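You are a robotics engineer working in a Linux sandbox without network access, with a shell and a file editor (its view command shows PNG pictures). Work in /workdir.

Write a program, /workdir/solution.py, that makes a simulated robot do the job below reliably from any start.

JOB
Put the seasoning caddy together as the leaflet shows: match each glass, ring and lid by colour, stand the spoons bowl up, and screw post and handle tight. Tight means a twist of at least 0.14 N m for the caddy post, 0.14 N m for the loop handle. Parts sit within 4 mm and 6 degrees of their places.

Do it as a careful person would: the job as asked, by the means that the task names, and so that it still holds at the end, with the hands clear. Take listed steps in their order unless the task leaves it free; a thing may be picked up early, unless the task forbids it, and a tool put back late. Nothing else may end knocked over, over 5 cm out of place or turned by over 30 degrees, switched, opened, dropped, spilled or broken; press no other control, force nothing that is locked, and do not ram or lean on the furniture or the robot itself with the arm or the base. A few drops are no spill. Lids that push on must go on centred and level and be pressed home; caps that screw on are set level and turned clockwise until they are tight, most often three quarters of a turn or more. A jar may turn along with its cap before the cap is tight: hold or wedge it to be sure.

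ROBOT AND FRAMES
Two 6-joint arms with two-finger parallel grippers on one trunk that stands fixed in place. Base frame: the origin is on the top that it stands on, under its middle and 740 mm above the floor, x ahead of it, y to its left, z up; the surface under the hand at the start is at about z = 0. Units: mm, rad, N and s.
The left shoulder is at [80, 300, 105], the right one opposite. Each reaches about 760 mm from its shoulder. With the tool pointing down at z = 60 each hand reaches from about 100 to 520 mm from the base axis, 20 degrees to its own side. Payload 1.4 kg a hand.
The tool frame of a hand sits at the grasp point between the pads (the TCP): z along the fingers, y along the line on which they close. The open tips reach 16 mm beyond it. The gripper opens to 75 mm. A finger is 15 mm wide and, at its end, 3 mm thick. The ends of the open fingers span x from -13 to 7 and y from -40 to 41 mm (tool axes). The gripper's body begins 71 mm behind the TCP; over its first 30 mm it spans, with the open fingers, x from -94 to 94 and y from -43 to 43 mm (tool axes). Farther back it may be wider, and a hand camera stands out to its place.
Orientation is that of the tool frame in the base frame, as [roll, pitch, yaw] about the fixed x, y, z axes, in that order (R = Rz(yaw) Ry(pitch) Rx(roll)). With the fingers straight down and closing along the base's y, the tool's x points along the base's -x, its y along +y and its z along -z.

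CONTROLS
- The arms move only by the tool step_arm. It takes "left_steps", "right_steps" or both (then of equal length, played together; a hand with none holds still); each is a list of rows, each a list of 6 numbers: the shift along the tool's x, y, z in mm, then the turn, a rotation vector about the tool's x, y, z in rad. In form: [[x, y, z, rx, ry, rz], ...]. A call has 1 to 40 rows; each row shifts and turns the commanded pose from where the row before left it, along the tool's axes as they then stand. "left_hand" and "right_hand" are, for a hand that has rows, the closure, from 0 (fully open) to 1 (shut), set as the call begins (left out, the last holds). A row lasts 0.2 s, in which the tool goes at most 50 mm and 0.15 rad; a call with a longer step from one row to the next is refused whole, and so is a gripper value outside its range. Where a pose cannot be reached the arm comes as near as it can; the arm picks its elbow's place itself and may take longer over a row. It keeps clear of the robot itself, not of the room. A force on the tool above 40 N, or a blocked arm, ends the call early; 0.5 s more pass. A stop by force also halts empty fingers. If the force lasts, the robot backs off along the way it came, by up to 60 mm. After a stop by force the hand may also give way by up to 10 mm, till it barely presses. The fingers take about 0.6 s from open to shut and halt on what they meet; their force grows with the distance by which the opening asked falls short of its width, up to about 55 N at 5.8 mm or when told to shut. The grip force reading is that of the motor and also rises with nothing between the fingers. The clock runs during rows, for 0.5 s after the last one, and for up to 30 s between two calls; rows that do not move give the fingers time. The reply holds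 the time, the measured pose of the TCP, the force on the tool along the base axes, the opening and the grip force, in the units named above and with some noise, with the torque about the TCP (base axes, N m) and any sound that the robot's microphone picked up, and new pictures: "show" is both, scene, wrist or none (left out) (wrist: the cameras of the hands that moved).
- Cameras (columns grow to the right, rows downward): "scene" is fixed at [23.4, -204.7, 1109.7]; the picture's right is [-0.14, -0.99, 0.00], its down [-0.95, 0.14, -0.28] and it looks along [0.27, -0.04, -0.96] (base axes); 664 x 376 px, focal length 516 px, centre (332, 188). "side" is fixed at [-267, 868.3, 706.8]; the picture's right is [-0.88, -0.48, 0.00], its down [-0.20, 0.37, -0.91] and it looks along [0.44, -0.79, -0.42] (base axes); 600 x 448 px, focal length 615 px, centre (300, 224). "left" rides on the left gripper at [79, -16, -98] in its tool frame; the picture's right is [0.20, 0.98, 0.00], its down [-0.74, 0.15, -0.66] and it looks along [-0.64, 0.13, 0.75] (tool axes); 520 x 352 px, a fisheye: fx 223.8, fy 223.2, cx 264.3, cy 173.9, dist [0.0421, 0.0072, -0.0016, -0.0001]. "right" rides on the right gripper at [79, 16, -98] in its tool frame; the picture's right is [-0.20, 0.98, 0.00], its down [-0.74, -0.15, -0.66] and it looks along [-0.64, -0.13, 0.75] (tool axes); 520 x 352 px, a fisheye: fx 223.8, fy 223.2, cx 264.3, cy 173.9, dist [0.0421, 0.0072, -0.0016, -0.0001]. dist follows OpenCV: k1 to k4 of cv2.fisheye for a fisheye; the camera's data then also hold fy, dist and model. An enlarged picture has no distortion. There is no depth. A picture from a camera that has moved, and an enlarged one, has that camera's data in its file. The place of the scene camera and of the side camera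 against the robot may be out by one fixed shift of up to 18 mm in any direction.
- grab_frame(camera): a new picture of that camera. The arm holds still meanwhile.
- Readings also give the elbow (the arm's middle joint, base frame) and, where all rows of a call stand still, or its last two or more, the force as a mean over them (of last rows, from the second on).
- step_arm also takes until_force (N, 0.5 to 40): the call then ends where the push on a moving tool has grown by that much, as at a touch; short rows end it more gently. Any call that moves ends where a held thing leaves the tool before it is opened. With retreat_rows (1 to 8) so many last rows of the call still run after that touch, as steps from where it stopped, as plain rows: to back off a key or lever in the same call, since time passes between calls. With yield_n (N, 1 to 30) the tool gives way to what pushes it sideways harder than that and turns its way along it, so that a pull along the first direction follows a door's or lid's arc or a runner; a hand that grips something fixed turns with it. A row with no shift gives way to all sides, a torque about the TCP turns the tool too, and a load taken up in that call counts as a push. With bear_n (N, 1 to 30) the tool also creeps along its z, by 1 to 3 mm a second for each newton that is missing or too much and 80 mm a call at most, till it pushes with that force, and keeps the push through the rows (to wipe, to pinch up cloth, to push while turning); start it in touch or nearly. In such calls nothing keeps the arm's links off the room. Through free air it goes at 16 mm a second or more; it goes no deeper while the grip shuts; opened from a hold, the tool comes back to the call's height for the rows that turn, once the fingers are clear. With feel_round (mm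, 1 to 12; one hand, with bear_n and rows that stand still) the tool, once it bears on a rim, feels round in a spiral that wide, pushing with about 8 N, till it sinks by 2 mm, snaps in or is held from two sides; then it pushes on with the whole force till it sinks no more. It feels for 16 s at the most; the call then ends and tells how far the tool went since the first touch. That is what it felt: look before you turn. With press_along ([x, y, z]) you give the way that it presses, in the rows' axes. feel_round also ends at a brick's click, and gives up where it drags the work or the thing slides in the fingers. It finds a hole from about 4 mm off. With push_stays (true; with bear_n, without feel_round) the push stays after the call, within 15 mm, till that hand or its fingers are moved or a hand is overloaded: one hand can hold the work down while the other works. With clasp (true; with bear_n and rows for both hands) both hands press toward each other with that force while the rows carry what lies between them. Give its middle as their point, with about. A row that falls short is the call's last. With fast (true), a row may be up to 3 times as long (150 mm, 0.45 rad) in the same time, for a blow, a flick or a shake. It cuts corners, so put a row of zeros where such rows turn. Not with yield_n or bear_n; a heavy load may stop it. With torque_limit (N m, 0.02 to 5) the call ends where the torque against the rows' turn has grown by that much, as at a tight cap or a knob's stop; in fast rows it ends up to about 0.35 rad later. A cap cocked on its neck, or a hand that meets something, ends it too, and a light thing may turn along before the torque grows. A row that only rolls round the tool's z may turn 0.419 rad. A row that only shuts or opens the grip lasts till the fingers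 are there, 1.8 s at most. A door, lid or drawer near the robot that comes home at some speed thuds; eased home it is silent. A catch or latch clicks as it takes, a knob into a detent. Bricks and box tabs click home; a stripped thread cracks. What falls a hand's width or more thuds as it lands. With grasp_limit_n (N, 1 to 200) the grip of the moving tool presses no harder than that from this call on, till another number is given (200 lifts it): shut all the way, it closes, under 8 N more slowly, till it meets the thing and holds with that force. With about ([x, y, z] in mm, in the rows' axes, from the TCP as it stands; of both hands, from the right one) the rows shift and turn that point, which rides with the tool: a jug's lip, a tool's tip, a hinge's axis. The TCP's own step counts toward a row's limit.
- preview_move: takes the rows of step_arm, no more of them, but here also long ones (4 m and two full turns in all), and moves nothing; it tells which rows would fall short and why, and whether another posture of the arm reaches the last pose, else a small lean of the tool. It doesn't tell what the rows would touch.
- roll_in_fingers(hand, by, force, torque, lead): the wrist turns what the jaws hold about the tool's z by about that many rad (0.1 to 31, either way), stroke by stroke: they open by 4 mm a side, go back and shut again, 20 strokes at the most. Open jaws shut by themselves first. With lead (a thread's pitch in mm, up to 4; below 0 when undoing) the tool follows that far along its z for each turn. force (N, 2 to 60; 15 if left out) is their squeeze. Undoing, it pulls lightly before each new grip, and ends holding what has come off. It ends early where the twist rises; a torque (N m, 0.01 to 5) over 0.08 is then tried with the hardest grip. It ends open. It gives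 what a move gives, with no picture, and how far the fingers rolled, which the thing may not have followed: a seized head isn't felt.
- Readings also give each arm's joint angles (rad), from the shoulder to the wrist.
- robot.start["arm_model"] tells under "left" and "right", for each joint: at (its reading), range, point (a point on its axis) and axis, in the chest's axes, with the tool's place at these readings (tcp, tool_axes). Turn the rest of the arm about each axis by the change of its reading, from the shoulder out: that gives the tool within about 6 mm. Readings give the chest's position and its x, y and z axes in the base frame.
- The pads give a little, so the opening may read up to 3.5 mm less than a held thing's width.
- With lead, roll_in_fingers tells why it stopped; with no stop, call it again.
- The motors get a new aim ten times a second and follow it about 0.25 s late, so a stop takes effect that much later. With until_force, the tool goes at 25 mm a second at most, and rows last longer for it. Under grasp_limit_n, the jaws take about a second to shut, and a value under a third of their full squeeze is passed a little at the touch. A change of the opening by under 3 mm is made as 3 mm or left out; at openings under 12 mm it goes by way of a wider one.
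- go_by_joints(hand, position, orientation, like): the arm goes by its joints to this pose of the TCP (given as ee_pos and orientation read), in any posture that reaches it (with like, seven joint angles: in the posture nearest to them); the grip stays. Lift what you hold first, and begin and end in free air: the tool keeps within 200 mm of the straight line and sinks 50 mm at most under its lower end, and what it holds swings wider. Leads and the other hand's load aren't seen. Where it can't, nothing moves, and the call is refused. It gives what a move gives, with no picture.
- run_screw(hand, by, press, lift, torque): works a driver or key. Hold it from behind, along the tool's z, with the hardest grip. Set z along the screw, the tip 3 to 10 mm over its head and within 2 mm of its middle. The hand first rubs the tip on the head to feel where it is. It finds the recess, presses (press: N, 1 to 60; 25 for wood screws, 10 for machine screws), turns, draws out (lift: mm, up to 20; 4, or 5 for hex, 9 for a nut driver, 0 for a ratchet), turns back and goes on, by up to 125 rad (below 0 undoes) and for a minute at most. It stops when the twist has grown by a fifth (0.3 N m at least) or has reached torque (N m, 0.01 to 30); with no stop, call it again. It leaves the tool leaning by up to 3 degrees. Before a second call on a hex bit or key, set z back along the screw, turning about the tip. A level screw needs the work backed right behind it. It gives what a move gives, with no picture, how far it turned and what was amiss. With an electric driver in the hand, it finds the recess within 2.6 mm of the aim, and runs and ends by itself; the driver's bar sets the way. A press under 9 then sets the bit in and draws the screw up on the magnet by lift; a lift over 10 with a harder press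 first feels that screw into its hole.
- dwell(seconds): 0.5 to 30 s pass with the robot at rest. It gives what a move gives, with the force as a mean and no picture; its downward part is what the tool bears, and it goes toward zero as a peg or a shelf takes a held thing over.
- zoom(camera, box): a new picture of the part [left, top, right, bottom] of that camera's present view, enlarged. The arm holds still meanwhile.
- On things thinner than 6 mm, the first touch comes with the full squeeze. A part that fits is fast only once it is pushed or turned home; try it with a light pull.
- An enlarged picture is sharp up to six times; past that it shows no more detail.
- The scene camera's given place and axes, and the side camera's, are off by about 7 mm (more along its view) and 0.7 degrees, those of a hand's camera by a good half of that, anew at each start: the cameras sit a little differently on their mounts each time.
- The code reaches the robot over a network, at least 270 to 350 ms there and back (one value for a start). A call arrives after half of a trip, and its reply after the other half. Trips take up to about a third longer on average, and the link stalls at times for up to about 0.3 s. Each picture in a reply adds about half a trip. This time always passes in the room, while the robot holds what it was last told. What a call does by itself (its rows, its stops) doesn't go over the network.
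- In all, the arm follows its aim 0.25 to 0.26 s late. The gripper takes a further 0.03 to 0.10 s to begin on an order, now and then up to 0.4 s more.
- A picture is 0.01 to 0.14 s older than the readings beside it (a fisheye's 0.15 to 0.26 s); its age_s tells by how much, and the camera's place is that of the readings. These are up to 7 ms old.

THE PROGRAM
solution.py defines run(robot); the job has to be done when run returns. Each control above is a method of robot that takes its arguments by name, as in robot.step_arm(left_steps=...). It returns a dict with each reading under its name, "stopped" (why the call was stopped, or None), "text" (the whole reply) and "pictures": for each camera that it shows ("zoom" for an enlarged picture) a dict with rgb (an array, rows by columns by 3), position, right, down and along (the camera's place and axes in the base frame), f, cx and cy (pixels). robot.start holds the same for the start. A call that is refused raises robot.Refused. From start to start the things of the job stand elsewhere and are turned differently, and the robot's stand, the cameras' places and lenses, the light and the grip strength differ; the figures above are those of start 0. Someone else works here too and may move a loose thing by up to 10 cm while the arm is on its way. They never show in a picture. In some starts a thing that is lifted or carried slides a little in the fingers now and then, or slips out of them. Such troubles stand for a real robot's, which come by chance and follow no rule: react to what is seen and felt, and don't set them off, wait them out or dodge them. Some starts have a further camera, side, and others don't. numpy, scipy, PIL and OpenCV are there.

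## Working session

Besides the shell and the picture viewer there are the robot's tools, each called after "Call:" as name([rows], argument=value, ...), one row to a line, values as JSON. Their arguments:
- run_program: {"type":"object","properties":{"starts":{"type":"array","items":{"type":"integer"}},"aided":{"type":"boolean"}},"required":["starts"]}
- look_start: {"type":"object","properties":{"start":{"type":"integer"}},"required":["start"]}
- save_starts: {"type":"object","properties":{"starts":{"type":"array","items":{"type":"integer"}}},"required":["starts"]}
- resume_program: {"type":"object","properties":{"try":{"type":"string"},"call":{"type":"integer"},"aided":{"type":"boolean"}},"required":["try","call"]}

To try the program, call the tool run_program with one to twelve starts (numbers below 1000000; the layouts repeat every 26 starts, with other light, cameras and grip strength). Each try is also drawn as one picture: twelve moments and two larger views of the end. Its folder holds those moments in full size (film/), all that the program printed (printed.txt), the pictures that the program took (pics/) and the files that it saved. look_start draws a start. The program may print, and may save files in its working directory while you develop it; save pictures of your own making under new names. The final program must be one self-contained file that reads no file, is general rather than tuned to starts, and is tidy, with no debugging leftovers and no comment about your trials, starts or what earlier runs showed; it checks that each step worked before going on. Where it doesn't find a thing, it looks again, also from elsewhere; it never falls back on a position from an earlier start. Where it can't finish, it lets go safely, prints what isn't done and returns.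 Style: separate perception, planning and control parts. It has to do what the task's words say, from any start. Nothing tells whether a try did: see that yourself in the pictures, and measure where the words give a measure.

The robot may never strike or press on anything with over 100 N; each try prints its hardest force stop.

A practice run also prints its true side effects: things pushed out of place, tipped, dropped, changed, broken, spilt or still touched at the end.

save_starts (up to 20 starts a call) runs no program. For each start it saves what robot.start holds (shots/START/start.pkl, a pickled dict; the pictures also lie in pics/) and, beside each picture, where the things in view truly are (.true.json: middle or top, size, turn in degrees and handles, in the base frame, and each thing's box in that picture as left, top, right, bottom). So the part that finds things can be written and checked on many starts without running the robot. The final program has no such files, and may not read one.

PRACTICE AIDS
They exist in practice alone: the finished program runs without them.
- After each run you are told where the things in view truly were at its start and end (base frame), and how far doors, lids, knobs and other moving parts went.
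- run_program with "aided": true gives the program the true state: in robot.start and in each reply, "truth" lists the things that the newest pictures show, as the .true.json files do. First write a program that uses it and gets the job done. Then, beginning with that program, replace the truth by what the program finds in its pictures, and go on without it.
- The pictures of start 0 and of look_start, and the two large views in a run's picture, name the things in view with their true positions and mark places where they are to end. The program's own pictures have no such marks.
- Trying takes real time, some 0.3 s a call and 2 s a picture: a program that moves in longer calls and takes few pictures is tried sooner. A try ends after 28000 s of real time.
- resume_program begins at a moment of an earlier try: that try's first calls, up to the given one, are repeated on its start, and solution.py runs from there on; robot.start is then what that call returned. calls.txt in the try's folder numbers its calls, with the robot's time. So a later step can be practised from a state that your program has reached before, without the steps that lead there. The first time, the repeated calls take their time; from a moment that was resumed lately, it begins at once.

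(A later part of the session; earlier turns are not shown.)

```bash
cd /workdir && cat src/40*
```

```text
# ======================================================================================
# Perception: the joint estimate of things, arms and cameras
# ======================================================================================

def spread(across, up=None, slant=0.0, yaw=None):
    """Covariance of a pose from its scatter sideways, along z, in slant and about z."""
    up, yaw = across if up is None else up, slant if yaw is None else yaw
    return np.diag(np.square([across, across, up, slant, slant, yaw]) + 1e-10)


def resting(thing, pose, across, up, slant, yaw):
    """Covariance of a pose on the table from its scatter in the table's own directions."""
    carry = adjoint(inverse(pose) @ shift(*apply(pose, thing.shape.centre)))
    return carry @ spread(across, up, slant, yaw * bool(thing.yaw_range or is_lying(pose))) @ carry.T


def read_pose(reply, hand):
    pose = shift(*reply[f"{hand}_ee_pos"])
    pose[:3, :3] = Rotation.from_euler("xyz", reply[f"{hand}_orientation"]).as_matrix()
    return pose


def picture_pose(picture):
    pose = shift(*picture["position"])
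    axes = np.array([picture["right"], picture["down"], picture["along"]], float).T
    pose[:3, :3] = Rotation.from_matrix(axes).as_matrix()
    return pose


class Body:
    """Anything with an uncertain pose relative to a parent (None: the base frame)."""

    def __init__(self, name, shape=None, parent=None, local=np.eye(4)):
        self.name, self.shape, self.parent, self.local = name, shape, parent, local
        self.slot = None

    @property
    def pose(self):
        return self.local if self.parent is None else self.parent.pose @ self.local

    def sensitivity(self, size):
        """How the pose, in its own axes, depends on the errors of the whole estimate."""
        matrix = np.zeros((6, size))
        if self.parent is not None:
            matrix = adjoint(inverse(self.local)) @ self.parent.sensitivity(size)
        if self.slot is not None:
            matrix[:, self.slot] += np.eye(6)
        return matrix

    def correct(self, error):
        self.local = self.local @ twist(error)


class Tool:
    """A hand's true pose: its reading, corrected for joint offsets and for sag under weight."""

    OFFSET_SPREAD = np.array([1.5, 1.8, 2.0, 1.8, 1.5, 1.5]) * DEG
    SAG_SPREAD = np.array([0.01, 0.2, 0.35, 0.7, 0.6, 0.6]) * DEG

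    def __init__(self, hand, reading):
        self.kinematics, self.reading = KINEMATICS[hand], reading
        self.errors, self.payload, self.slot = np.zeros(12), 0.0, None
        self.joints_at_last_look = self.kinematics.joints(reading)

    def _deviation(self, joints):
        return self.errors[:6] + self.errors[6:] * self.kinematics.weight_torques(joints, self.payload)

    @property
    def pose(self):
        joints = self.kinematics.joints(self.reading)
        return self.kinematics.tool(joints + self._deviation(joints))

    def reading_for(self, pose):
        """What the arm reads when the tool truly is at this pose."""
        joints = self.kinematics.joints(pose)
        return self.kinematics.tool(joints - self._deviation(joints - self._deviation(joints)))

    def sensitivity(self, size):
        joints = self.kinematics.joints(self.reading)
        points, directions, tool = self.kinematics.axes(joints + self._deviation(joints))
        jacobian = np.c_[np.cross(directions, tool[:3, 3] - points) @ tool[:3, :3],
                         directions @ tool[:3, :3]].T
        matrix = np.zeros((6, size))
        matrix[:, self.slot] = np.c_[
            jacobian, jacobian * self.kinematics.weight_torques(joints, self.payload)]
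        return matrix

    def correct(self, error):
        self.errors = self.errors + error


class Estimate:
    """Extended Kalman filter over the errors of all tools, cameras and things."""

    def __init__(self):
        self.members, self.covariance = [], np.zeros((0, 0))

    def add(self, member, covariance):
        size = len(self.covariance)
        member.slot = slice(size, size + len(covariance))
        self.covariance = np.pad(self.covariance, (0, len(covariance)))
        self.covariance[member.slot, member.slot] = covariance
        self.members.append(member)
        return member

    def loosen(self, member, covariance):
        self.covariance[member.slot, member.slot] += covariance

    def put(self, body, parent, local, covariance):
        """Forgets what was known of a body's pose and starts anew."""
        body.parent, body.local = parent, local
        self.covariance[body.slot, :] = self.covariance[:, body.slot] = 0
        self.loosen(body, covariance)

    def hand_over(self, body, parent):
        """Lets a body ride on another parent from now on, where it is."""
        local, matrix = self.relative(body, parent)
        change = np.eye(len(self.covariance))
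        change[body.slot] = matrix
        self.covariance = change @ self.covariance @ change.T
        body.parent, body.local = parent, local

    def relative(self, body, other):
        """A body's pose in the axes of another, and how it depends on the errors."""
        size = len(self.covariance)
        if other is None:
            return body.pose, body.sensitivity(size)
        pose = inverse(other.pose) @ body.pose
        return pose, body.sensitivity(size) - adjoint(inverse(pose)) @ other.sensitivity(size)

    def expect(self, body, other):
        """A body's pose as a camera should see it, and its covariance, which allows for the
        flaws of the models."""
        pose, matrix = self.relative(body, other)
        sight, distance = np.r_[inverse(pose)[:3, 3], 0, 0, 0], norm(pose[:3, 3])
        flaws = 0.003**2 * np.outer(sight, sight) + spread(0.0007 * distance,
                                                           slant=0.001 * DEG * distance)
        return pose, matrix @ self.covariance @ matrix.T + flaws

    def _weigh(self, body, other, fit, covariance):
        """Best step from the expected pose, its covariance, and how likely the fit was."""
        offset = step_between(self.relative(body, other)[0], fit.pose)
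        pull = fit.pull + fit.information @ offset
        after = np.linalg.inv(np.linalg.inv(covariance) + fit.information)
        volume = np.linalg.slogdet(np.eye(6) + covariance @ fit.information)[1]
        return after @ pull, after, 0.5 * (pull @ after @ pull - volume)

    def likelihood(self, body, other, fit, extra):
        """Log-likelihood of a fit if the relative pose were less certain by extra."""
        return self._weigh(body, other, fit, self.expect(body, other)[1] + extra)[2]

    def take_in(self, body, other, fit):
        expected, covariance = self.expect(body, other)
        step, after, _ = self._weigh(body, other, fit, covariance)
        gain = self.covariance @ self.relative(body, other)[1].T @ np.linalg.inv(covariance)
        errors = gain @ step
        for member in self.members:
            member.correct(errors[member.slot])
        self.covariance = self.covariance - gain @ (covariance - after) @ gain.T
        self.covariance = (self.covariance + self.covariance.T) / 2


ON_TABLE = spread(1.0, 0.0, 0.0, 1.5 * DEG)
IN_HOLE = spread(0.3, 0.3, 0.6 * DEG, 2 * DEG)


class Thing(Body):
    """A thing of the job. yaw_range spans the turns about z in which it is sought (0: it is
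    round), quality is the least share of its edges that counts as seeing it, and lying is its
    slant when it has fallen over.

    found tells that it has a place, sure that nothing speaks against that place, and play how
    it can shift on its parent when it is disturbed. ruled_out are places where a close look
    did not show it."""

    def __init__(self, name, shape, yaw_range=0.0, mass=0.0, quality=0.45, lying=None):
        super().__init__(name, shape)
        self.yaw_range, self.mass, self.quality, self.lying = yaw_range, mass, quality, lying
        self.found, self.sure, self.play, self.ruled_out = False, False, ON_TABLE, []

    @property
    def held(self):
        return isinstance(self.parent, Tool)

    @property
    def middle(self):
        return apply(self.pose, self.shape.centre)

    def chain(self):
        """This thing and all things that it rests on."""
        return [self] + (self.parent.chain() if isinstance(self.parent, Thing) else [])

    def lying_pose(self):
        """Its pose when it lies on the table, with its middle over the origin."""
        pose = turn("x", self.lying) @ shift(*-self.shape.centre)
        return shift(z=-apply(pose, self.shape.points)[:, 2].min()) @ pose

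    def both_ways(self, pose):
        """A pose and, if the thing lies in it, the same with its ends swapped."""
        middle = shift(*apply(pose, self.shape.centre))
        return [pose, middle @ turn("z", math.pi) @ inverse(middle) @ pose][:1 + is_lying(pose)]

    def rest_poses(self):
        """The ways in which it may be found on the table."""
        yaws = np.arange(-self.yaw_range / 2, self.yaw_range / 2 + 1e-3, 10 * DEG)
        poses = list(turn("z", yaw_of(self.pose) + yaws))
        if self.lying:
            poses += list(turn("z", np.arange(36) * 10 * DEG) @ self.lying_pose())
        return poses

    def landing(self, pose, supports):
        """A pose brought to the height of what is beneath, and the covariance that is left
        where this is uneven."""
        points = apply(pose, self.shape.points)
        heights = ground_heights(supports, points)
        pose = shift(z=heights.mean() - points[:, 2].min()) @ pose if supports else pose
        uneven = min(heights.std(), 12.0) + 0.7 * is_lying(pose)
        return pose, resting(self, pose, 0.3 * uneven, uneven, 1.2 * uneven / self.shape.radius, 0.0)


class World:
    """Looks with the cameras and keeps the estimate of where everything is."""

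    WORK_AREA, STRAY = ((30, 640), (-760, 580)), 220
    DISTURBANCES = ((0.0, 0.0), (1.5, -4.0), (6.0, -8.0))

    def __init__(self, robot):
        self.robot, self.estimate = robot, Estimate()
        self.tools, self.cameras, self.mounts, self.lenses, self.tones = {}, {}, {}, {}, {}
        self.openings = {hand: robot.start[f"{hand}_opening"] for hand in HANDS}
        for name in (*HANDS, "scene"):
            picture = robot.start["pictures"][name]
            self.lenses[name], self.tones[name] = Lens.of(picture), table_tone(picture["rgb"])
            if name == "scene":
                camera = Body(name, None, None, picture_pose(picture))
                self.cameras[name] = self.estimate.add(camera, spread(14, 18, 0.7 * DEG))
                continue
            tool = self.tools[name] = self.estimate.add(
                Tool(name, read_pose(robot.start, name)),
                np.diag(np.r_[Tool.OFFSET_SPREAD, Tool.SAG_SPREAD]**2))
            self.mounts[name] = inverse(tool.reading) @ picture_pose(picture)
            self.cameras[name] = self.estimate.add(Body(name, None, tool, self.mounts[name]),
                                                   spread(3.5, slant=0.35 * DEG))
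        self.things, self.clutter = [], 0.0
        self.enlargement = int(np.clip(round(
            self.cameras["scene"].pose[2, 3] / self.lenses["scene"].focal[0] / 1.1), 2, 4))
        self.foot = self._new("foot", FOOT)
        self.frame = self._new("ring frame", FRAME, 2 * math.pi, 0.1)
        self.rack = self._new("spoon rack", RACK, math.pi)
        self.stand = self._new("stand", STAND, math.pi)
        self.leaflet = self._new("leaflet", LEAFLET, 120 * DEG, quality=0.3)
        self.lids = {name: self._new(f"{name} lid", lid_shape(colour), 0, 0.02, 0.42)
                     for name, colour in COLOURS.items()}
        self.glasses = {name: self._new(f"{name} glass", glass_shape(colour), 0, 0.2, 0.35)
                        for name, colour in COLOURS.items()}
        self.post = self._new("post", POST, 0, 0.1, 0.4, 90 * DEG)
        self.handle = self._new("loop handle", HANDLE, math.pi, 0.06, 0.4, 97 * DEG)
        self.spoons = [self._new(f"spoon {k + 1}", SPOON, math.pi, 0.01, 0.35, 90 * DEG)
                       for k in range(4)]

    def _new(self, *details, **more):
        self.things.append(self.estimate.add(Thing(*details, **more), spread(0)))
        return self.things[-1]

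    def put(self, thing, parent, local, covariance, play):
        self.estimate.put(thing, parent, local, covariance)
        thing.play, thing.found, thing.sure = play, True, True

    # ---- pictures ---------------------------------------------------------------------

    def _view(self, name, picture):
        if name in HANDS:
            tool = self.tools[name]
            tool.reading = picture_pose(picture) @ inverse(self.mounts[name])
            joints = tool.kinematics.joints(tool.reading)
            travel = np.minimum(np.abs(joints - tool.joints_at_last_look), 1.0)
            tool.joints_at_last_look = joints
            drift = (0.025 * DEG)**2 + (0.15 * DEG)**2 * travel
            self.estimate.loosen(tool, np.diag(np.r_[drift, np.zeros(6)]))
        return View(picture["rgb"], Lens.of(picture), table_tone(picture["rgb"], self.tones[name]))

    def wide_view(self, hand):
        return self._view(hand, self.robot.grab_frame(camera=hand)["pictures"][hand])

    def close_view(self, hand, bodies):
        """An enlarged picture that takes in the bodies wherever they may well be."""
        lens, pixels = self.lenses[hand], []
        for body in bodies:
            pose, covariance = self.estimate.expect(body, self.cameras[hand])
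            slack = 10 + 2.5 * math.sqrt(np.trace(covariance[:3, :3]))
            points = apply(pose, body.shape.points)
            pixels += [lens.project(points + slack * np.array(way)) for way in
                       ((1, 0, 0), (-1, 0, 0), (0, 1, 0), (0, -1, 0))]
        pixels = np.clip(np.vstack(pixels), 0, lens.size)
        middle = (pixels.min(axis=0) + pixels.max(axis=0)) / 2
        half = np.clip(np.ptp(pixels, axis=0).max() / 2, 85, 150)
        middle = np.clip(middle, half, lens.size - half)
        area = [int(value) for value in (*(middle - half), *(middle + half))]
        return self._view(hand, self.robot.zoom(camera=hand, box=area)["pictures"]["zoom"])

    def scene_view(self):
        """The scene camera's picture, made sharper over the work area by enlarged tiles."""
        picture = self.robot.grab_frame(camera="scene")["pictures"]["scene"]
        lens, camera, factor = Lens.of(picture), self.cameras["scene"].pose, self.enlargement
        mosaic = cv2.resize(picture["rgb"], None, fx=factor, fy=factor, interpolation=cv2.INTER_CUBIC)
        sharp = Lens(lens.focal * factor, lens.centre * factor, lens.size * factor)
        pixels = lens.project(apply(inverse(camera), grid(*self.WORK_AREA, 30.0)))
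        pixels, tile = pixels[lens.shows(pixels)], lens.size // factor
        origin = pixels.min(axis=0).astype(int) if len(pixels) else 0
        for cell in np.unique((pixels - origin) // tile, axis=0):
            corner = np.minimum(origin + cell * tile, lens.size - tile)
            zoom = self.robot.zoom(camera="scene", box=[int(v) for v in (*corner, *(corner + tile))])
            paste_tile(mosaic, sharp, zoom["pictures"]["zoom"])
        return View(mosaic, sharp, table_tone(picture["rgb"]))

    def _scene(self, name, things):
        """The things and what the camera sees of the robot, as (shape, pose in camera axes) pairs."""
        to_camera = inverse(self.cameras[name].pose)
        others = [(thing.shape, to_camera @ thing.pose) for thing in things if thing.found]
        if name in HANDS:
            tool = inverse(self.cameras[name].local)
            return others + [(fingers_shape(self.openings[name]), tool), (PALM, tool)]
        return others + [(link, to_camera) for hand in HANDS for link in arm_shapes(hand, self.tools[hand].pose)]

    # ---- measuring --------------------------------------------------------------------

    def calibrate_camera(self, hand):
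        """Finds how the hand's camera sits on its mount from the outline of the fingers."""
        camera = self.cameras[hand]
        fingers = Body("fingers", fingers_shape(self.openings[hand]), self.tools[hand])
        view = self.close_view(hand, [fingers])
        pose, covariance = self.estimate.expect(fingers, camera)
        fit = fit_shape(view, fingers.shape, pose, covariance, [(PALM, pose)])
        if fit.quality > 0.3:
            self.estimate.take_in(fingers, camera, fit)
        return fit.quality > 0.3

    def _disturbance(self, name, view, thing):
        """What may have shifted since it was last seen, each with its play, and the covariance
        that a disturbance of that size adds to the view of a thing."""
        matrix = self.estimate.relative(thing, self.cameras[name])[1]
        loose = [(member, member.play) for member in thing.chain()]
        if name in HANDS and thing.chain()[-1].parent is not self.tools[name]:
            loose.append((self.tools[name], np.diag([(0.06 * DEG)**2] * 6 + [0] * 6)))
        loose = [(member, play) for member, play in loose if member not in view.settled]
        return loose, sum(matrix[:, m.slot] @ play @ matrix[:, m.slot].T for m, play in loose)

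    def measure(self, name, view, thing):
        """Fits a thing near where it is expected; tells whether it is there, or None if that
        place is out of sight."""
        camera = self.cameras[name]
        others = self._scene(name, [other for other in self.things if other is not thing])
        pose, covariance = self.estimate.expect(thing, camera)
        loose, extra = self._disturbance(name, view, thing)
        fit = fit_shape(view, thing.shape, pose, covariance + 0.8**2 * extra, others)
        if fit.information is None:
            return None
        if loose and fit.quality < thing.quality + 0.25:
            wider = fit_shape(view, thing.shape, pose, covariance + 5**2 * extra, others)
            fit = wider if wider.quality > fit.quality + 0.05 else fit
        if fit.quality < thing.quality:
            return False
        size = max(self.DISTURBANCES, key=lambda case: case[1] + self.estimate.likelihood(
            thing, camera, fit, case[0]**2 * extra))[0]
        for member, play in loose:
            self.estimate.loosen(member, size**2 * play)
            view.settled.add(member)
        self.estimate.take_in(thing, camera, fit)
        thing.sure = True
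        return True

    def look(self, hand, *things):
        """Takes one picture and tells for each thing whether it is where it was expected."""
        view = self.close_view(hand, things)
        return [self.measure(hand, view, thing) for thing in things]

    def _best_match(self, name, view, thing, area):
        """The best fit of a thing within an area, its rough pose and the covariance of its resting
        there; None unless edges, colours and surroundings all speak for it."""
        camera = self.cameras[name].pose
        known = [other for other in self.things if other.sure and thing not in other.chain()]
        others = self._scene(name, known)
        supports = [(other.shape, other.pose) for other in known if thing.lying and not other.held]
        fresh = view.without(others, self.clutter if name == "scene" and thing.lying else 0.0)
        places = colour_candidates(fresh, camera, thing.shape, thing.rest_poses(), area, supports)
        best, best_score = None, 0.0
        for place in (way for place in itertools.islice(places, 4) for way in thing.both_ways(place)):
            place, unrest = thing.landing(place, supports)
            pose, middle = inverse(camera) @ place, apply(place, thing.shape.centre)
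            if name in HANDS:
                pixels = view.lens.project(apply(pose, thing.shape.points))
                unfit = norm(pose[:3, 3]) > 550 or not view.lens.shows(pixels).all()
            else:
                unfit = any(norm(middle - old) < 20 for old in thing.ruled_out)
            if unfit:
                continue
            sight = np.r_[inverse(pose)[:3, 3] * 0.008, 0, 0, 0]
            covariance = unrest + np.outer(sight, sight) + resting(
                thing, place, max(5, thing.shape.radius / 10), 1, 0.5 * DEG, 7 * DEG)
            fit = fit_shape(view, thing.shape, pose, covariance, others)
            colour = colour_agreement(fresh, thing.shape, fit.pose, others)
            around = background_agreement(view, thing.shape, fit.pose, others)
            overlap = min(shape.distance(apply(inverse(other) @ fit.pose, thing.shape.points)).min()
                          for shape, other in others)
            score = fit.quality + min(colour, 0.5) + 0.5 * around
            if (min(fit.quality, around) > thing.quality and colour > 0.2 and score > best_score
                    and (overlap > -6 or supports)):
                best, best_score = (fit, place, unrest), score
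            if best_score > 1.6 and not thing.lying:
                break
        return best

    def search(self, name, view, thing):
        """Seeks a thing: round its last place, if it has one, and then anywhere."""
        near = thing.pose[:2, 3:] + [-self.STRAY, self.STRAY]
        match = (thing.found and self._best_match(name, view, thing, near)
                 or self._best_match(name, view, thing, self.WORK_AREA))
        if match:
            fit, place, unrest = match
            play = resting(thing, place, 1.0, 0.3, 0.5 * DEG, 1.5 * DEG) if is_lying(place) else ON_TABLE
            self.put(thing, None, place, unrest + resting(thing, place, 60, 0.15, 0.1 * DEG, 0.5), play)
            self.estimate.take_in(thing, self.cameras[name], fit)
            self.estimate.loosen(thing, 0.5 * unrest + 4 * play * bool(thing.lying))
            if thing is self.frame.parent:
                self.estimate.loosen(self.frame, spread(0, yaw=12 * DEG))
        return bool(match)

    def rule_out(self, thing):
        """A thing is not where it was thought to be."""
        thing.ruled_out.append(thing.middle)
        self.estimate.hand_over(thing, None)
        thing.sure = False

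    def missing(self):
        return [thing for thing in self.things if not thing.sure and not thing.held]

    def seek(self, name, view):
        """Searches a picture for all that is missing, unless it may yet be on its holder.
        The small parts come on their holders."""
        for thing in self.missing():
            if thing.parent is None and (thing.found or not thing.lying):
                self.search(name, view, thing)
        if self.stand.found and not self.post.found:
            far = math.copysign(STAND_PLACE, self.stand.pose[0, 0])
            for thing, place in ((self.post, -far), (self.handle, far)):
                self.put(thing, self.stand, shift(place, 0, STAND_TOP) @ turn("z", math.pi / 2),
                         spread(2.5, 0.4, 0.3 * DEG, 3 * DEG if thing.yaw_range else 0), ON_TABLE)
        if self.rack.found and not self.spoons[0].found:
            for spoon, place in zip(self.spoons, RACK_HOLES):
                self.put(spoon, self.rack, shift(place, 0, RACK_FLOOR) @ turn("z", math.pi / 2),
                         spread(1.5, 0.4, 3 * DEG, 6 * DEG), IN_HOLE)

    def survey(self, name="scene"):
        """Checks all that stands on the table in a camera's view, and seeks what is missing."""
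        first = not any(thing.found for thing in self.things)
        view = self.scene_view() if name == "scene" else self.wide_view(name)
        for thing in self.things:
            if thing.sure and thing.parent is None and self.measure(name, view, thing) is False:
                thing.sure = name in HANDS
        self.seek(name, view)
        if first:
            rest = view.without(self._scene(name, self.things)).maps[MIRROR]
            self.clutter = cv2.dilate(cv2.erode(rest, np.ones((9, 9))), np.ones((19, 19)))

    # ---- gripping and letting go ------------------------------------------------------

    def gripped(self, hand, thing, grip):
        """The fingers have shut on a thing: it is now midway between them and, in a square grip,
        along their pads."""
        tool = self.tools[hand]
        local = inverse(tool.pose) @ thing.pose
        pinch = apply(local, grip.point)
        if grip.square:
            axis = unit(local[:3, 2] * [1, 0, 1])
            axes = np.c_[np.cross([0, 1, 0], axis), [0, 1, 0], axis]
            yaw = yaw_of(axes.T @ local[:3, :3])
            yaw -= wrap(yaw, math.pi / 2) * (grip.along is not None)
            local[:3, :3] = axes @ turn("z", yaw)[:3, :3]
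        local[:3, 3] += pinch * [1, 0, 1] - apply(local, grip.point)
        carry, loose = adjoint(inverse(local) @ shift(*pinch * [1, 0, 1])), 1 if grip.square else 4
        known, play = (carry @ np.diag(np.square(scatter)) @ carry.T + spread(0, yaw=yaw * bool(thing.yaw_range))
                       for scatter, yaw in (([0.8, 0.3, 0.8, 0.5 * loose * DEG, 1.5 * DEG, 0], 1.5 * DEG),
                                            ([0.8, 0.1, 1.2, 0.3 * loose * DEG, 1.5 * DEG, 0], 0.5 * DEG)))
        self.put(thing, tool, local, known, play)
        tool.payload, thing.ruled_out = thing.mass, []

    def let_go(self, hand, thing, seat):
        """The fingers have opened: the thing is expected to have settled into its seat."""
        self.estimate.hand_over(thing, seat.base)
        if seat.base is None:
            thing.play = spread(1.0, slant=1.5 * DEG)
            self.estimate.loosen(thing, thing.play)
        else:
            proud = np.clip(thing.local[2, 3] - seat.place[2], 0, THREAD_START) * seat.threaded
            self.put(thing, seat.base, shift(*seat.place) @ shift(z=proud) @ turn("z", yaw_of(thing.local)),
                     2 * seat.play, seat.play)
        self.tools[hand].payload = 0.0

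    @staticmethod
    def secured(thing):
        """A thing has been seen in its seat: it may still turn there, but hardly shift."""
        thing.play = np.diag(np.diag(thing.play) * [0.1, 0.1, 0.1, 0.1, 0.1, 1.0])

    def lose(self, hand, thing, seat):
        """A thing has slipped out of the fingers: into its seat, if it was over it, or onto the table."""
        x, y = thing.pose[:2, 3]
        over_seat = seat is not None and norm(seat.position[:2] - [x, y]) < 10
        local = (shift(*seat.place) @ turn("z", yaw_of(thing.pose) - yaw_of(seat.base.pose)) if over_seat
                 else shift(x, y) @ turn("z", yaw_of(thing.pose)))
        self.put(thing, seat.base if over_seat else None, local,
                 spread(2.0, 3.0, 3 * DEG, 10 * DEG * bool(thing.yaw_range)),
                 seat.play if over_seat else ON_TABLE)
        self.tools[hand].payload, thing.sure = 0.0, False

    def screwed(self, thing, angle):
        """A thing on a thread has been turned clockwise by this angle."""
        thing.local = thing.local @ shift(z=-THREAD_PITCH * angle / (2 * math.pi)) @ turn("z", -angle)
        self.estimate.loosen(thing, spread(0.1, 0.3, 0.1 * DEG, 4 * DEG * bool(thing.yaw_range)))
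        self.estimate.loosen(self.foot, spread(0.5, 0))
        self.estimate.loosen(self.frame, spread(0, yaw=0.5 * DEG))
```

```bash
cd /workdir && cat src/50*
```

```text
# ======================================================================================
# Planning: clearance, grasps and routes
# ======================================================================================

JOINT_MARGIN, LOWEST_GRIP = 2.5 * DEG, 9.0


def column(*steps):
    """A stack of cylinders, each given by its radius and the height of its top."""
    bottoms = [0] + [top for _, top in steps]
    corners = [corner for (radius, top), bottom in zip(steps, bottoms)
               for corner in ((radius, bottom), (radius, top))]
    return Lathe([(*corner, HAND) for corner in [(0, 0), *corners, (0, bottoms[-1])]])


# The room that the robot keeps free round its trunk and round the base of each arm.
ROBOT_PARTS = [(Shape(column((58, 60), (35, 600))), np.eye(4))] + [
    (Shape(column((69, 118), (42, 220)), box(64, 224, 63, HAND)), shift(3) @ shift(*arm.base[:2]))
    for arm in KINEMATICS.values()]


def hand_spheres(opening):
    """Centres (tool axes) and radii of spheres that fill the fingers, palm, wrist and camera."""
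    spheres, table = [], np.array(FINGER[::-1], float)
    for z in (14.5, 10, 5, -1, -8, -16, -25, -34, -43, -52):
        near, far, thick, thin = (np.interp(z, table[:, 0], values) for values in table.T[1:])
        for share in np.linspace(0, 1, 2 + int((near - far) / 11)):
            radius = (thick + share * (thin - thick)) / 2
            x = near - radius + share * (far - near + 2 * radius)
            spheres += [(x, side * (opening / 2 + radius), z, radius) for side in (-1, 1)]
    spheres += [(x, y, -79, 12) for x in np.linspace(-83, -3, 6) for y in np.linspace(-32, 32, 5)]
    spheres += [(x, y, -62, 9) for x in np.linspace(-84, -2, 6)
                for y in np.linspace(-1, 1, 4) * max(opening / 2 + 16, 23)]
    spheres += [(-44, 0, z, 36) for z in (-105, -135, -165)] + [(-82, 0, -98, 20)]
    spheres += [(x, 0, -112, 14) for x in (5, 25, 45, 62)] + [(85, y, -105, 21) for y in (-16, 16)]
    spheres = np.array(spheres, float)
    return spheres[:, :3], spheres[:, 3]


def gaps(centres, radii, obstacles, enough=40.0):
    """For each row of spheres, the least gap to the obstacles, up to enough."""
    gap = np.full(centres.shape[:-1], enough)
    radii = np.broadcast_to(radii, gap.shape)
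    for shape, pose in obstacles:
        near = norm(centres - apply(pose, shape.centre)) < shape.radius + radii + enough
        if near.any():
            distance = shape.distance(apply(inverse(pose), centres[near])) - radii[near]
            gap[near] = np.minimum(gap[near], distance)
    return gap.min(axis=-1)


def heading_of(tool):
    return np.arctan2(-tool[..., 0, 1], tool[..., 1, 1])


def tilt_of(tool):
    return np.arctan2(-tool[..., 2, 0], -tool[..., 2, 2])


def grip_pose(place, heading, tilt):
    """Tool pose that has the finger ends at a place."""
    return shift(*place) @ attitude(heading, tilt) @ shift(*-GRIP_POINT)


@dataclass
class Grip:
    """A way to take a part: at which height on its axis, how wide it is there, and, unless
    it is round, along which direction of its own the hand heads. barred is a range of tilts
    against that axis at which the fingers would shut on a wider piece of it."""
    height: float
    width: float
    direction: float = None
    penalty: float = 0.0
    barred: tuple = (0.0, 0.0)

    @property
    def pick_opening(self):
        return min(75.0, self.width + 22)

    @property
    def release_opening(self):
        return min(75.0, self.width + 9)

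    def place(self, pose):
        """Where the finger ends go for a part at this pose."""
        return np.maximum(apply(pose, [0, 0, self.height]), [-np.inf, -np.inf, LOWEST_GRIP])

    def overhang(self, part, pose):
        """How far a part at this pose stands up between the fingers."""
        return apply(pose, part.shape.points)[:, 2].max() - self.place(pose)[2]

    def headings(self, pose):
        """The two headings that suit a part at this pose, or None if all do."""
        if is_lying(pose):
            return math.atan2(pose[1, 2], pose[0, 2]) + np.array([0, math.pi])
        return None if self.direction is None else yaw_of(pose) + self.direction + np.array([0, math.pi])


@dataclass
class Seat:
    """Where a part belongs: its place on a base (None: the table), how deep it goes in, its play
    there, what to look at to find the place, and how closely the part has to be lined up with it.
    It is pushed home with a force or let go for the last of the way, the drop."""
    base: Thing
    place: tuple
    depth: float
    play: np.ndarray
    landmarks: tuple
    tolerance: float = 0.9
    push: float = 5.0
    drop: float = 0.0
    threaded: bool = False
    attitude: np.ndarray = None

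    @property
    def position(self):
        return np.array(self.place, float) if self.base is None else apply(self.base.pose, self.place)

    def pose(self, spin=0.0, height=0.0):
        """The part's pose on the seat, turned and raised; without an attitude it is upright."""
        rest = np.eye(4) if self.attitude is None else self.attitude
        return shift(*self.position + [0, 0, height]) @ turn("z", spin) @ rest

    def holds(self, part):
        """Whether the part has been seen to sit here; on a thread it may yet stand proud."""
        offset = part.pose[:3, 3] - self.position
        return (part.sure and part.parent is self.base and norm(offset[:2]) < 3.5
                and -4.0 < offset[2] < 2.5 + THREAD_START * self.threaded
                and slant_of(part.pose) < 5.5 * DEG)

    def spin_cost(self, spin):
        return 8 * wrap(spin)**2 * (self.attitude is not None)

    def lifts(self):
        """Heights over the seat through which the hand has to bring the part straight down."""
        return np.linspace(self.drop, max(self.depth + 10, self.drop + 30), 4)


@dataclass
class Pick:
    """How one hand is to take a part."""
    hand: str
    grip: Grip
    heading: float
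    tilt: float
    cost: float = 0.0


@dataclass
class Swing:
    """The range of headings through which a hand can turn a part, clockwise from first to last,
    and how it can come down on the part and rise from it."""
    tilt: float
    first: float
    last: float
    entry: Pick


class Planner:
    """Judges tool poses by reach and clearance in the world as it is estimated."""

    TILT_STEP = 5 * DEG
    TILTS = np.arange(-11, 19) * TILT_STEP
    SPINS = np.arange(-36, 36) * 5 * DEG

    def __init__(self, world):
        self.world = world

    def obstacles(self, *without):
        """All that stands about, apart from things in a hand."""
        return [(thing.shape, thing.pose) for thing in self.world.things
                if thing.found and thing not in without and thing.chain()[-1].parent is None]

    def joints(self, hand, poses):
        """Joint angles as the arm would read them."""
        return KINEMATICS[hand].joints(poses) - self.world.tools[hand].errors[:6]

    def reach(self, hand, poses):
        return KINEMATICS[hand].margin(self.joints(hand, poses))

    def within_limits(self, hand, poses):
        """The poses, with the wrist swung out and drawn in as far as the limits demand."""
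        kinematics = KINEMATICS[hand]
        joints = kinematics.limited(kinematics.tool(self.joints(hand, poses)), 0.8 * JOINT_MARGIN)
        return kinematics.tool(joints + self.world.tools[hand].errors[:6])

    def clearance(self, hand, poses, opening, obstacles, load=None):
        """Least gap of hand, forearm and load (a thing in the hand) at each of the tool poses.
        The robot keeps clear of itself by its readings, so that gap is reckoned from these too."""
        kinematics = KINEMATICS[hand]
        centres, radii = hand_spheres(opening)
        may_touch_table = 10.0 * (centres[:, 2] > 0)
        if load is not None:
            centres = np.vstack([centres, apply(load.local, load.shape.points[::2])])
        radii = np.r_[radii, np.full(len(centres) - len(radii), 2.0), [42] * 5]

        def spheres(joints):
            links = kinematics.links(joints)
            elbow, wrist, knuckle = (links[k][..., :3, 3] for k in (2, 3, 4))
            arm = [wrist + share * (elbow - wrist) for share in (0, 0.2, 0.4)]
            arm += [(knuckle + wrist) / 2, knuckle + 45 * links[3][..., :3, 0]]
            return np.concatenate([apply(links[-1], centres), np.stack(arm, axis=-2)], axis=-2)

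        true, read = spheres(kinematics.joints(poses)), spheres(self.joints(hand, poses))
        table = true[..., 2] - radii + np.pad(may_touch_table, (0, len(radii) - len(may_touch_table)))
        own = np.minimum(gaps(read, radii, ROBOT_PARTS, 22.0), gaps(true, radii, ROBOT_PARTS, 16.0) + 6)
        return np.min([table.min(axis=-1), gaps(true, radii, obstacles), 2 * own - 2], axis=0)

    def costs(self, hand, poses, opening, lifts, obstacles, own=(), lenient=False):
        """Cost of each tool pose, from which the hand has to rise by the lifts and should be able
        to rise farther. own are the obstacles that the open fingers may pass closely."""
        margin, grace = (0.3 * JOINT_MARGIN, 2.0) if lenient else (JOINT_MARGIN, 0.0)
        raised = shift(z=np.reshape(lifts, (-1,) + (1,) * (poses.ndim - 2))) @ poses
        reach = self.reach(hand, raised).min(axis=0)
        usable, gap = reach > margin, np.full(reach.shape, np.inf)
        for level in raised:
            if usable.any():
                here = self.clearance(hand, level[usable], opening, obstacles) + grace
                gap[usable] = np.minimum(here, gap[usable])
                usable &= gap > 1.0
        if own and usable.any():
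            centres, radii = hand_spheres(opening + 30)
            gap[usable] = np.minimum(gap[usable], gaps(apply(poses[usable], centres), radii, own) + 4)
        roll = self.joints(hand, poses)[..., 5]
        cramped = np.maximum(margin - self.reach(hand, shift(z=45) @ raised[-1]), 0)
        cost = (30 / np.maximum(gap, 0.1) + 8 * DEG / np.maximum(reach, 1e-3) + 12 * cramped
                + 0.5 * roll**2 + 4 * (tilt_of(poses) - 15 * DEG)**2)
        return np.where(usable & (gap > 1.0), cost, np.inf)

    def headings(self, hand, place):
        return KINEMATICS[hand].bearing(place) + np.arange(-11, 12) * 10 * DEG

    def stances(self, hand, place, headings, *details):
        """Cost of each tilt (rows) and heading (columns) for having the finger ends at a place."""
        return self.costs(hand, grip_pose(place, headings[None], self.TILTS[:, None]), *details)

    # ---- picking and placing ----------------------------------------------------------

    def pick(self, part, pose, grips, seat, tried=()):
        """The best way to take a part at this pose so that the same hand can bring it to a seat,
        or None. Ways that were tried before are shunned."""
        obstacles, best = self.obstacles(part), None
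        righting = slant_of(pose) - slant_of(seat.pose())
        for hand, grip in itertools.product(HANDS, grips):
            source, target = grip.place(pose), grip.place(seat.pose())
            headings, ends = grip.headings(pose), self.headings(hand, target)
            headings = self.headings(hand, source) if headings is None else headings
            lifts = np.linspace(0, min(grip.overhang(part, pose) + 12, 40), 3)
            taking = self.stances(hand, source, headings, grip.pick_opening, lifts, obstacles,
                                  [(part.shape, pose)])
            if not np.isfinite(taking).any():
                continue
            placing = self.stances(hand, target, ends, grip.release_opening, seat.lifts(), obstacles)
            for row, index in np.argwhere(np.isfinite(taking)):
                heading, tilt = headings[index], self.TILTS[row]
                leaning = math.cos(heading - math.atan2(pose[1, 2], pose[0, 2]))
                later = row + round(leaning * righting / self.TILT_STEP)
                if not 0 <= later < len(self.TILTS) or (
                        grip.barred[0] < tilt + leaning * slant_of(pose) < grip.barred[1]):
                    continue
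                spins = ends - heading - yaw_of(seat.pose() @ inverse(pose))
                cost = taking[row, index] + (placing[later] + seat.spin_cost(spins)).min() + grip.penalty
                cost += sum(5 * math.exp(-(wrap(heading - old.heading)**2 + (tilt - old.tilt)**2) / 0.2)
                            for old in tried if old.hand == hand)
                if cost < (np.inf if best is None else best.cost):
                    best = Pick(hand, grip, heading, tilt, cost)
        return best

    def spin(self, hand, load, grip, seat):
        """The best turn about the vertical at which to seat the load, or None."""
        costs = self.costs(hand, seat.pose(self.SPINS) @ inverse(load.local), grip.release_opening,
                           seat.lifts(), self.obstacles(), lenient=True)
        costs = costs + seat.spin_cost(self.SPINS)
        return self.SPINS[costs.argmin()] if np.isfinite(costs.min()) else None

    def table_seats(self, part):
        """Free spots on the table where a part can rest as it does now, the handiest first."""
        spots = np.mgrid[190:390:40, -360:361:40, 20:21].reshape(3, -1).T.astype(float)
        room = gaps(spots[:, None], part.shape.radius, self.obstacles(part) + ROBOT_PARTS, 70.0)
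        out = np.min([norm(spots[:, :2] - arm.base[:2]) for arm in KINEMATICS.values()], axis=0)
        worth = room - 0.2 * np.abs(out - 270) - 0.05 * norm(spots - part.pose[:3, 3])
        worth[room < 20] = -np.inf
        lying = part.lying and (part.shape is SPOON or slant_of(part.pose) > 45 * DEG)
        while np.isfinite(worth.max()):
            spot = spots[worth.argmax()] * [1, 1, 0]
            worth[norm(spots[:, :2] - spot[:2]) < 110] = -np.inf
            for spin in np.arange(4) * math.pi / 2 if lying else (None,):
                yield Seat(None, tuple(spot), 0.0, ON_TABLE, (), tolerance=5.0,
                           attitude=None if spin is None else turn("z", spin) @ part.lying_pose())

    def detour(self, part, grips, seat, tried):
        """A way to take a part to a spot on the table from which it can go on to its seat."""
        for spot in itertools.islice(self.table_seats(part), 12):
            if self.pick(part, spot.pose(), grips, seat) is not None:
                first = self.pick(part, part.pose, grips, spot, tried)
                if first is not None:
                    return first, spot
        raise Trouble(f"no hand can bring the {part.name} to its place")

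    def swing(self, part, grips, nearby):
        """The best way to turn a seated part; a hand that is nearby is preferred."""
        obstacles, best, best_worth = self.obstacles(part), None, -np.inf
        loose = Grip(grips[0].height, max(grip.width for grip in grips))
        place, is_round = loose.place(part.pose), grips[0].direction is None
        for hand in HANDS:
            headings = self.headings(hand, place)
            entries = self.stances(hand, place, headings, loose.pick_opening, (0, 20, 45, 65), obstacles)
            row, index = np.unravel_index(entries.argmin(), entries.shape)
            entry = Pick(hand, loose, headings[index], self.TILTS[row], entries.min())
            turning = self.stances(hand, place, headings, loose.pick_opening, (-6, 6), obstacles)
            for tilt, usable in zip(self.TILTS, np.isfinite(turning + entry.cost)):
                run = np.flatnonzero(usable)
                for run in np.split(run, np.flatnonzero(np.diff(run) > 1) + 1) if usable[index] else ():
                    sweep = headings[run[-1]] - headings[run[0]]
                    used = min(sweep if is_round else (sweep + 1e-6) // (math.pi / 2) * math.pi / 2, math.pi)
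                    worth = used + 0.3 * (sweep - used) - 1.5 * (abs(tilt) + tilt**2) + 0.25 * (hand in nearby)
                    if index in run and used > 40 * DEG and worth > best_worth:
                        middle = (headings[run[-1]] + headings[run[0]]) / 2
                        best, best_worth = Swing(tilt, middle + used / 2, middle - used / 2, entry), worth
        if best is None:
            raise Trouble(f"no hand can turn the {part.name}")
        return best

    # ---- routes -----------------------------------------------------------------------

    @staticmethod
    def _sweep(hand, start, end, height, radius, veer):
        """Poses that rise from start, swing round the arm's base at a height, keeping within a
        range of radii, and come down to end; and how far along the way each of them is.
        With veer, the path runs that far to the side between its ends."""
        kinematics, corners = KINEMATICS[hand], []
        for pose in (start, end):
            bearing = kinematics.bearing(pose[:3, 3])
            corners.append([bearing, norm(pose[:2, 3] - kinematics.base[:2]), pose[2, 3],
                            bearing + wrap(heading_of(pose) - bearing)])
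        (bearing_a, out_a, z_a, heading_a), (bearing_b, out_b, z_b, heading_b) = corners
        high_a, high_b = max(z_a, height), max(z_b, height)
        stops = np.array([(0, out_a, z_a, 0), (0, out_a, min(high_a, z_a + 30), 0),
                          (0, np.clip(out_a, *radius), high_a, veer), (1, np.clip(out_b, *radius), high_b, veer),
                          (1, out_b, min(high_b, z_b + 30), 0), (1, out_b, z_b, 0)])
        swing = abs(bearing_b - bearing_a) * max(out_a, out_b) + 200 * abs(heading_b - heading_a)
        tilting = step_between(start, turn("z", heading_a - heading_b) @ end) * [0, 0, 0, 1, 1, 1]
        length = np.r_[0, np.cumsum(norm(np.diff(stops, axis=0) * [swing + 200 * norm(tilting), 1, 1, 1]))]
        along = np.unique(np.r_[np.linspace(0, length[-1], 2 + int(length[-1] / 15)), length])
        share, out, z, aside = (np.interp(along, length, values) for values in stops.T)
        bearing = bearing_a + share * (bearing_b - bearing_a) + aside / out
        poses = turn("z", share * (heading_b - heading_a)) @ start @ twist(np.outer(share, tilting))
        poses[:, :3, 3] = np.c_[kinematics.base[0] + out * np.cos(bearing),
                                kinematics.base[1] + out * np.sin(bearing), z]
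        return poses, along

    def route(self, hand, start, end, load=None, wanted=25.0):
        """The lowest path that keeps well clear and does not tip a filled load."""
        obstacles, opening = self.obstacles(), self.world.openings[hand]
        at_start, at_end = self.clearance(hand, np.array([start, end]), opening, obstacles, load)
        least_reach = min(1 * DEG, self.reach(hand, np.array([start, end])).min() - 0.1 * DEG)
        best, best_lack, lowest = None, 0.7 * wanted, min(start[2, 3], end[2, 3])
        for veer, height in itertools.product((0, -70, 70, -140, 140), np.arange(lowest, max(320, lowest + 1), 20)):
            effort = 0.02 * (height - lowest) + 5.0 * bool(veer) + 0.01 * abs(veer)
            for radius in ((0, 800), (0, 420), (0, 330), (230, 800), (0, 240)):
                if best_lack <= effort:
                    break
                poses, along = self._sweep(hand, start, end, height, radius, veer)
                poses[1:-1] = self.within_limits(hand, poses[1:-1])
                tipped = load in self.world.glasses.values() and (
                    (poses[1:] @ load.local)[:, 2, 2].min() < math.cos(12 * DEG))
                if tipped or self.reach(hand, poses).min() < least_reach:
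                    continue
                allowed = np.minimum(at_start + 0.3 * along, at_end + 0.3 * (along[-1] - along)) - 1
                gap = self.clearance(hand, poses, opening, obstacles, load)
                lack = max(0.0, (np.minimum(allowed, wanted) - gap).max()) + effort
                if lack < best_lack and gap.min() > min(at_start, at_end, 8) - 3:
                    best, best_lack = poses, lack
        if best is None:
            raise Trouble(f"no clear way for the {hand} arm")
        return best

    def clearest(self, hand, poses, opening, load=None):
        """The first of these poses that leaves ample room, or else the roomiest."""
        poses = self.within_limits(hand, poses)
        gap = self.clearance(hand, poses, opening, self.obstacles(), load)
        gap[self.reach(hand, poses) < 1 * DEG] = -np.inf
        return poses[(np.minimum(gap, 22) - 0.3 * np.arange(len(gap))).argmax()]

    def lookout(self, hand, pose, opening, distance):
        """A clear pose drawn back from this one, from which the camera sees the same place."""
        shares = np.array([0.7, 0.5, 0.3, 0.0, 0.0])
        lifts = distance * np.array([0.5, 0.65, 0.8, 1.0, 0.4])
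        return self.clearest(hand, shift(z=lifts) @ pose @ shift(z=-distance * shares), opening)

    def hover(self, hand, load, seat, spin):
        """A clear pose for the load a little over its seat, out from the middle of the caddy."""
        outward = (seat.position - self.world.foot.pose[:3, 3]) * [1, 1, 0]
        outward = outward / max(norm(outward), 40.0)
        offsets = [out * outward + [0, 0, seat.depth + up] for up in (24, 40, 60) for out in (0, 9, 18)]
        poses = shift(*np.transpose(offsets)) @ seat.pose(spin) @ inverse(load.local)
        return self.clearest(hand, poses, self.world.openings[hand], load)

    def rise(self, hand, pose, load):
        """A path straight up until hand and load are in the clear."""
        poses = self.within_limits(hand, shift(z=np.arange(10, 111, 10)) @ pose)
        gap = self.clearance(hand, poses, self.world.openings[hand], self.obstacles(), load)
        return poses[:3 + np.minimum(gap[2:], 20).argmax()]

    def aside(self, hand, pose, load):
        """A pose at this height, as far round from the caddy as the table goes."""
        base = KINEMATICS[hand].base
        swing = wrap(KINEMATICS[hand].sign * -40 * DEG - KINEMATICS[hand].bearing(pose[:3, 3]))
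        pose = shift(*base) @ turn("z", swing) @ shift(*-base) @ pose
        return self.clearest(hand, shift(z=np.arange(0, 100, 20)) @ pose, self.world.openings[hand], load)

    def overviews(self, hand):
        """Clear tool poses from which the hand's camera sees the whole caddy, from two sides."""
        place = self.world.foot.pose[:3, 3]
        for side in (-1, 1):
            heading = KINEMATICS[hand].bearing(place) + side * 35 * DEG
            poses = shift(*place) @ turn("z", heading) @ shift(-130, 0, np.arange(190, 280, 20))
            yield self.clearest(hand, poses @ attitude(0.0, 20 * DEG), 75.0)

    @staticmethod
    def parking(hand):
        side = -KINEMATICS[hand].sign
        return shift(60, 600 * side, 230) @ attitude(side * math.pi / 2, 25 * DEG)

    def viewpoints(self, hand):
        """Tool poses from which the hand's camera overlooks its part of the table."""
        base, side = KINEMATICS[hand].base, -KINEMATICS[hand].sign
        bearings = side * np.array([35, -45, 0]) * DEG
        places = shift(base[0] + 270 * np.cos(bearings), base[1] + 270 * np.sin(bearings), 220)
        return self.within_limits(hand, places @ attitude(bearings - side * math.pi / 2, -20 * DEG))
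```

```bash
cd /workdir && cat src/60*
```

```text
# ======================================================================================
# Control
# ======================================================================================

EMPTY = 2.5


class OutOfReach(Trouble):
    """The arm could not get to a pose."""


def pose_distance(first, second):
    """Distance between poses in mm, with a turn counted by its arc at the arm's length."""
    step = step_between(first, second)
    return math.hypot(norm(step[:3]), 300 * norm(step[3:]))


class Arm:
    """Drives one arm. Poses given to it are true ones; command is the pose that the motors aim
    at, in terms of the readings."""

    FRICTION_BAND = np.array([0.22, 0.55, 0.5, 0.35, 0.3, 0.3]) * DEG
    STIFFNESS = np.array([100.0, 110.0, 110.0, 18.0, 14.0, 14.0])
    STILL = [0.0] * 6

    def __init__(self, robot, world, hand):
        self.robot, self.world, self.hand = robot, world, hand
        self.tool, self.reply = world.tools[hand], robot.start
        self.command, self.load, self.grip, self.bearing = self.tool.reading, None, None, 0.0

    @property
    def pose(self):
        return self.tool.pose

    @property
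    def opening(self):
        return self.reply[f"{self.hand}_opening"]

    def _step(self, rows, command, **options):
        """Plays rows that end at this command; gives the reason if they were cut short."""
        try:
            self.reply = self.robot.step_arm(**{f"{self.hand}_steps": rows}, **options)
        except self.robot.Refused as refusal:
            raise Trouble(f"a move of the {self.hand} arm was refused: {refusal}") from refusal
        self.tool.reading = read_pose(self.reply, self.hand)
        self.world.openings[self.hand] = self.opening
        stopped = self.reply["stopped"] or ("out of reach" in self.reply["text"] and "out of reach")
        self.command = self.tool.reading if stopped else command
        return stopped

    def _drive(self, commands, may_stop=False, **options):
        """Sends the rows that lead through these commands; tells whether a touch or twist that
        was asked for stopped them. Any other stop is trouble."""
        longest = np.array([48.0, 0.145]) * (3 if options.get("fast") else 1)
        kinematics, path = self.tool.kinematics, [self.command]
        for command in commands:
            start = path[-1]
            step = step_between(start, kinematics.tool(kinematics.limited(command, 0.5 * DEG)))
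            count = max(1, math.ceil((norm(step.reshape(2, 3)) / longest).max()))
            path += [start @ twist(step * (k + 1) / count) for k in range(count)]
        for first in range(0, len(path) - 1, 40):
            pairs = list(zip(path[first:first + 40], path[first + 1:]))
            rows = [step_between(*pair).round(5).tolist() for pair in pairs]
            stopped = self._step(rows, pairs[-1][1], **options)
            if stopped and "on the row's line" in self.reply["text"]:
                passed = [blend(*pair, share) for pair in pairs for share in np.linspace(0, 1, 9)]
                self.command = min(passed, key=lambda pose: pose_distance(pose, self.tool.reading))
            if self.load is not None and self.opening < EMPTY:
                raise Trouble(f"the {self.load.name} has slipped out of the fingers")
            if stopped and not (may_stop and "asked" in stopped):
                kind = OutOfReach if stopped == "out of reach" else Trouble
                raise kind(f"the {self.hand} arm was stopped: {stopped}")
            if stopped:
                return True
        return False

    def _closure(self, opening):
        return {} if opening is None else {f"{self.hand}_hand": float(np.clip(1 - opening / 75, 0, 1))}

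    def _command_for(self, pose, push=0.0):
        """The command under which the springy arm rests at a pose, carrying its load, bearing down
        as it is to and pushing straight down with this much more."""
        kinematics, weight = self.tool.kinematics, self.tool.payload - (self.bearing + push) / 9.81
        joints = kinematics.joints(self.tool.reading_for(pose))
        load = kinematics.weight_torques(joints, weight) - kinematics.weight_torques(joints, 0)
        return kinematics.tool(joints - load / self.STIFFNESS)

    def _timed(self, poses, speed, steady=False):
        """Commands, one for each row, along a path; unless steady, it starts and ends gently."""
        path = [self.command] + [self._command_for(pose) for pose in poses]
        lengths = [pose_distance(*pair) + 1e-6 for pair in zip(path, path[1:])]
        along = np.r_[0, np.cumsum(lengths)]
        count = math.ceil(along[-1] / (0.2 * speed) + 0.5)
        clock = np.arange(1, count + 1) / count
        progress = clock if steady else clock - 0.4 * np.sin(2 * math.pi * clock) / (2 * math.pi)
        places = np.interp(progress * along[-1], along, np.arange(len(path)))
        index = np.minimum(places.astype(int), len(lengths) - 1)
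        return [blend(path[k], path[k + 1], place - k) for k, place in zip(index, places)]

    def _tremor(self, command, rows):
        """Commands that shake the joints less and less, which takes out their friction."""
        kinematics = self.tool.kinematics
        swings = 2.4 * (1 - np.arange(rows + 1) / rows) * (-1)**np.arange(rows + 1)
        return list(kinematics.tool(kinematics.joints(command) + np.outer(swings, self.FRICTION_BAND)))

    def follow(self, poses, speed=150.0, opening=None, steady=False, **options):
        """Moves along true poses at about this speed (mm/s)."""
        return self._drive(self._timed(poses, speed, steady), **self._closure(opening), **options)

    def settle(self, poses, tolerance, speed=60.0, tries=2, rows=8, **options):
        """Moves along the poses and comes to rest exactly at the last one. Where the arm rests
        tells what it is really aiming at."""
        tip = GRIP_POINT if self.load is None else self.load.local[:3, 3]
        for attempt in range(tries):
            approach = [] if attempt else self._timed(poses, speed)
            try:
                self._drive(approach + self._tremor(self._command_for(poses[-1]), rows), **options)
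            except OutOfReach:
                if pose_distance(self.pose, poses[-1]) > 20:
                    raise
                self.follow(poses[-1:], 60.0)
                return
            error = apply(self.pose, tip) - apply(poses[-1], tip)
            self.command = blend(self.command, self._command_for(self.pose), 0.8 if norm(error) > 2 else 0.6)
            if norm(error[:2]) < tolerance and abs(error[2]) < 2.5:
                break

    def lower(self, pose):
        """Goes down to a pose, ready to stop at a touch, and makes up for the arm's trailing."""
        self.follow([shift(z=-1.5) @ pose], 25.0, until_force=12)
        trailing = self.pose[2, 3] - pose[2, 3]
        if trailing > 2.5:
            self._drive([shift(z=-min(trailing, 6)) @ self.command])

    def press(self, pose, force):
        """Goes down to a pose and pushes on from there, until it meets this force."""
        below = shift(z=-3) @ pose
        pushing = [self._command_for(below, push) for push in np.linspace(0, 6 + 1.5 * force, 8)[1:]]
        self._drive(self._timed([pose, below], 25.0) + pushing, until_force=force, may_stop=True)

    def wiggle(self, pose, radius, push):
        """Pushes down while circling round a pose, to find a hole or to free a jam."""
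        share = np.linspace(0, 1, 19)
        angle, out = 6 * math.pi * share, radius * np.minimum(1, 2.5 * np.minimum(share + 0.1, 1 - share))
        self._drive([self._command_for(place @ pose, push)
                     for place in shift(out * np.cos(angle), out * np.sin(angle))])

    def bear_down(self, pose, force):
        """Leans on what the fingers hold at this pose with about this force, until relax."""
        self.bearing = force
        self.follow([pose], 80.0)

    def relax(self):
        """Stops pushing on whatever the tool is touching."""
        self.bearing = 0.0
        if pose_distance(self.command, self.tool.reading) > 4:
            self._drive([blend(self.command, self.tool.reading, share) for share in (0.5, 0.9)])

    def open(self, opening):
        self._step([self.STILL], self.command, **self._closure(opening))

    def still_holds(self):
        """Lets the fingers go on shutting and tells whether anything is between them."""
        self.open(0.0)
        return self.opening >= EMPTY

    def close(self, force):
        """Shuts the fingers with this force and gives the width between them."""
        self._step([self.STILL], self.command, grasp_limit_n=force, **self._closure(0))
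        return self.opening
```

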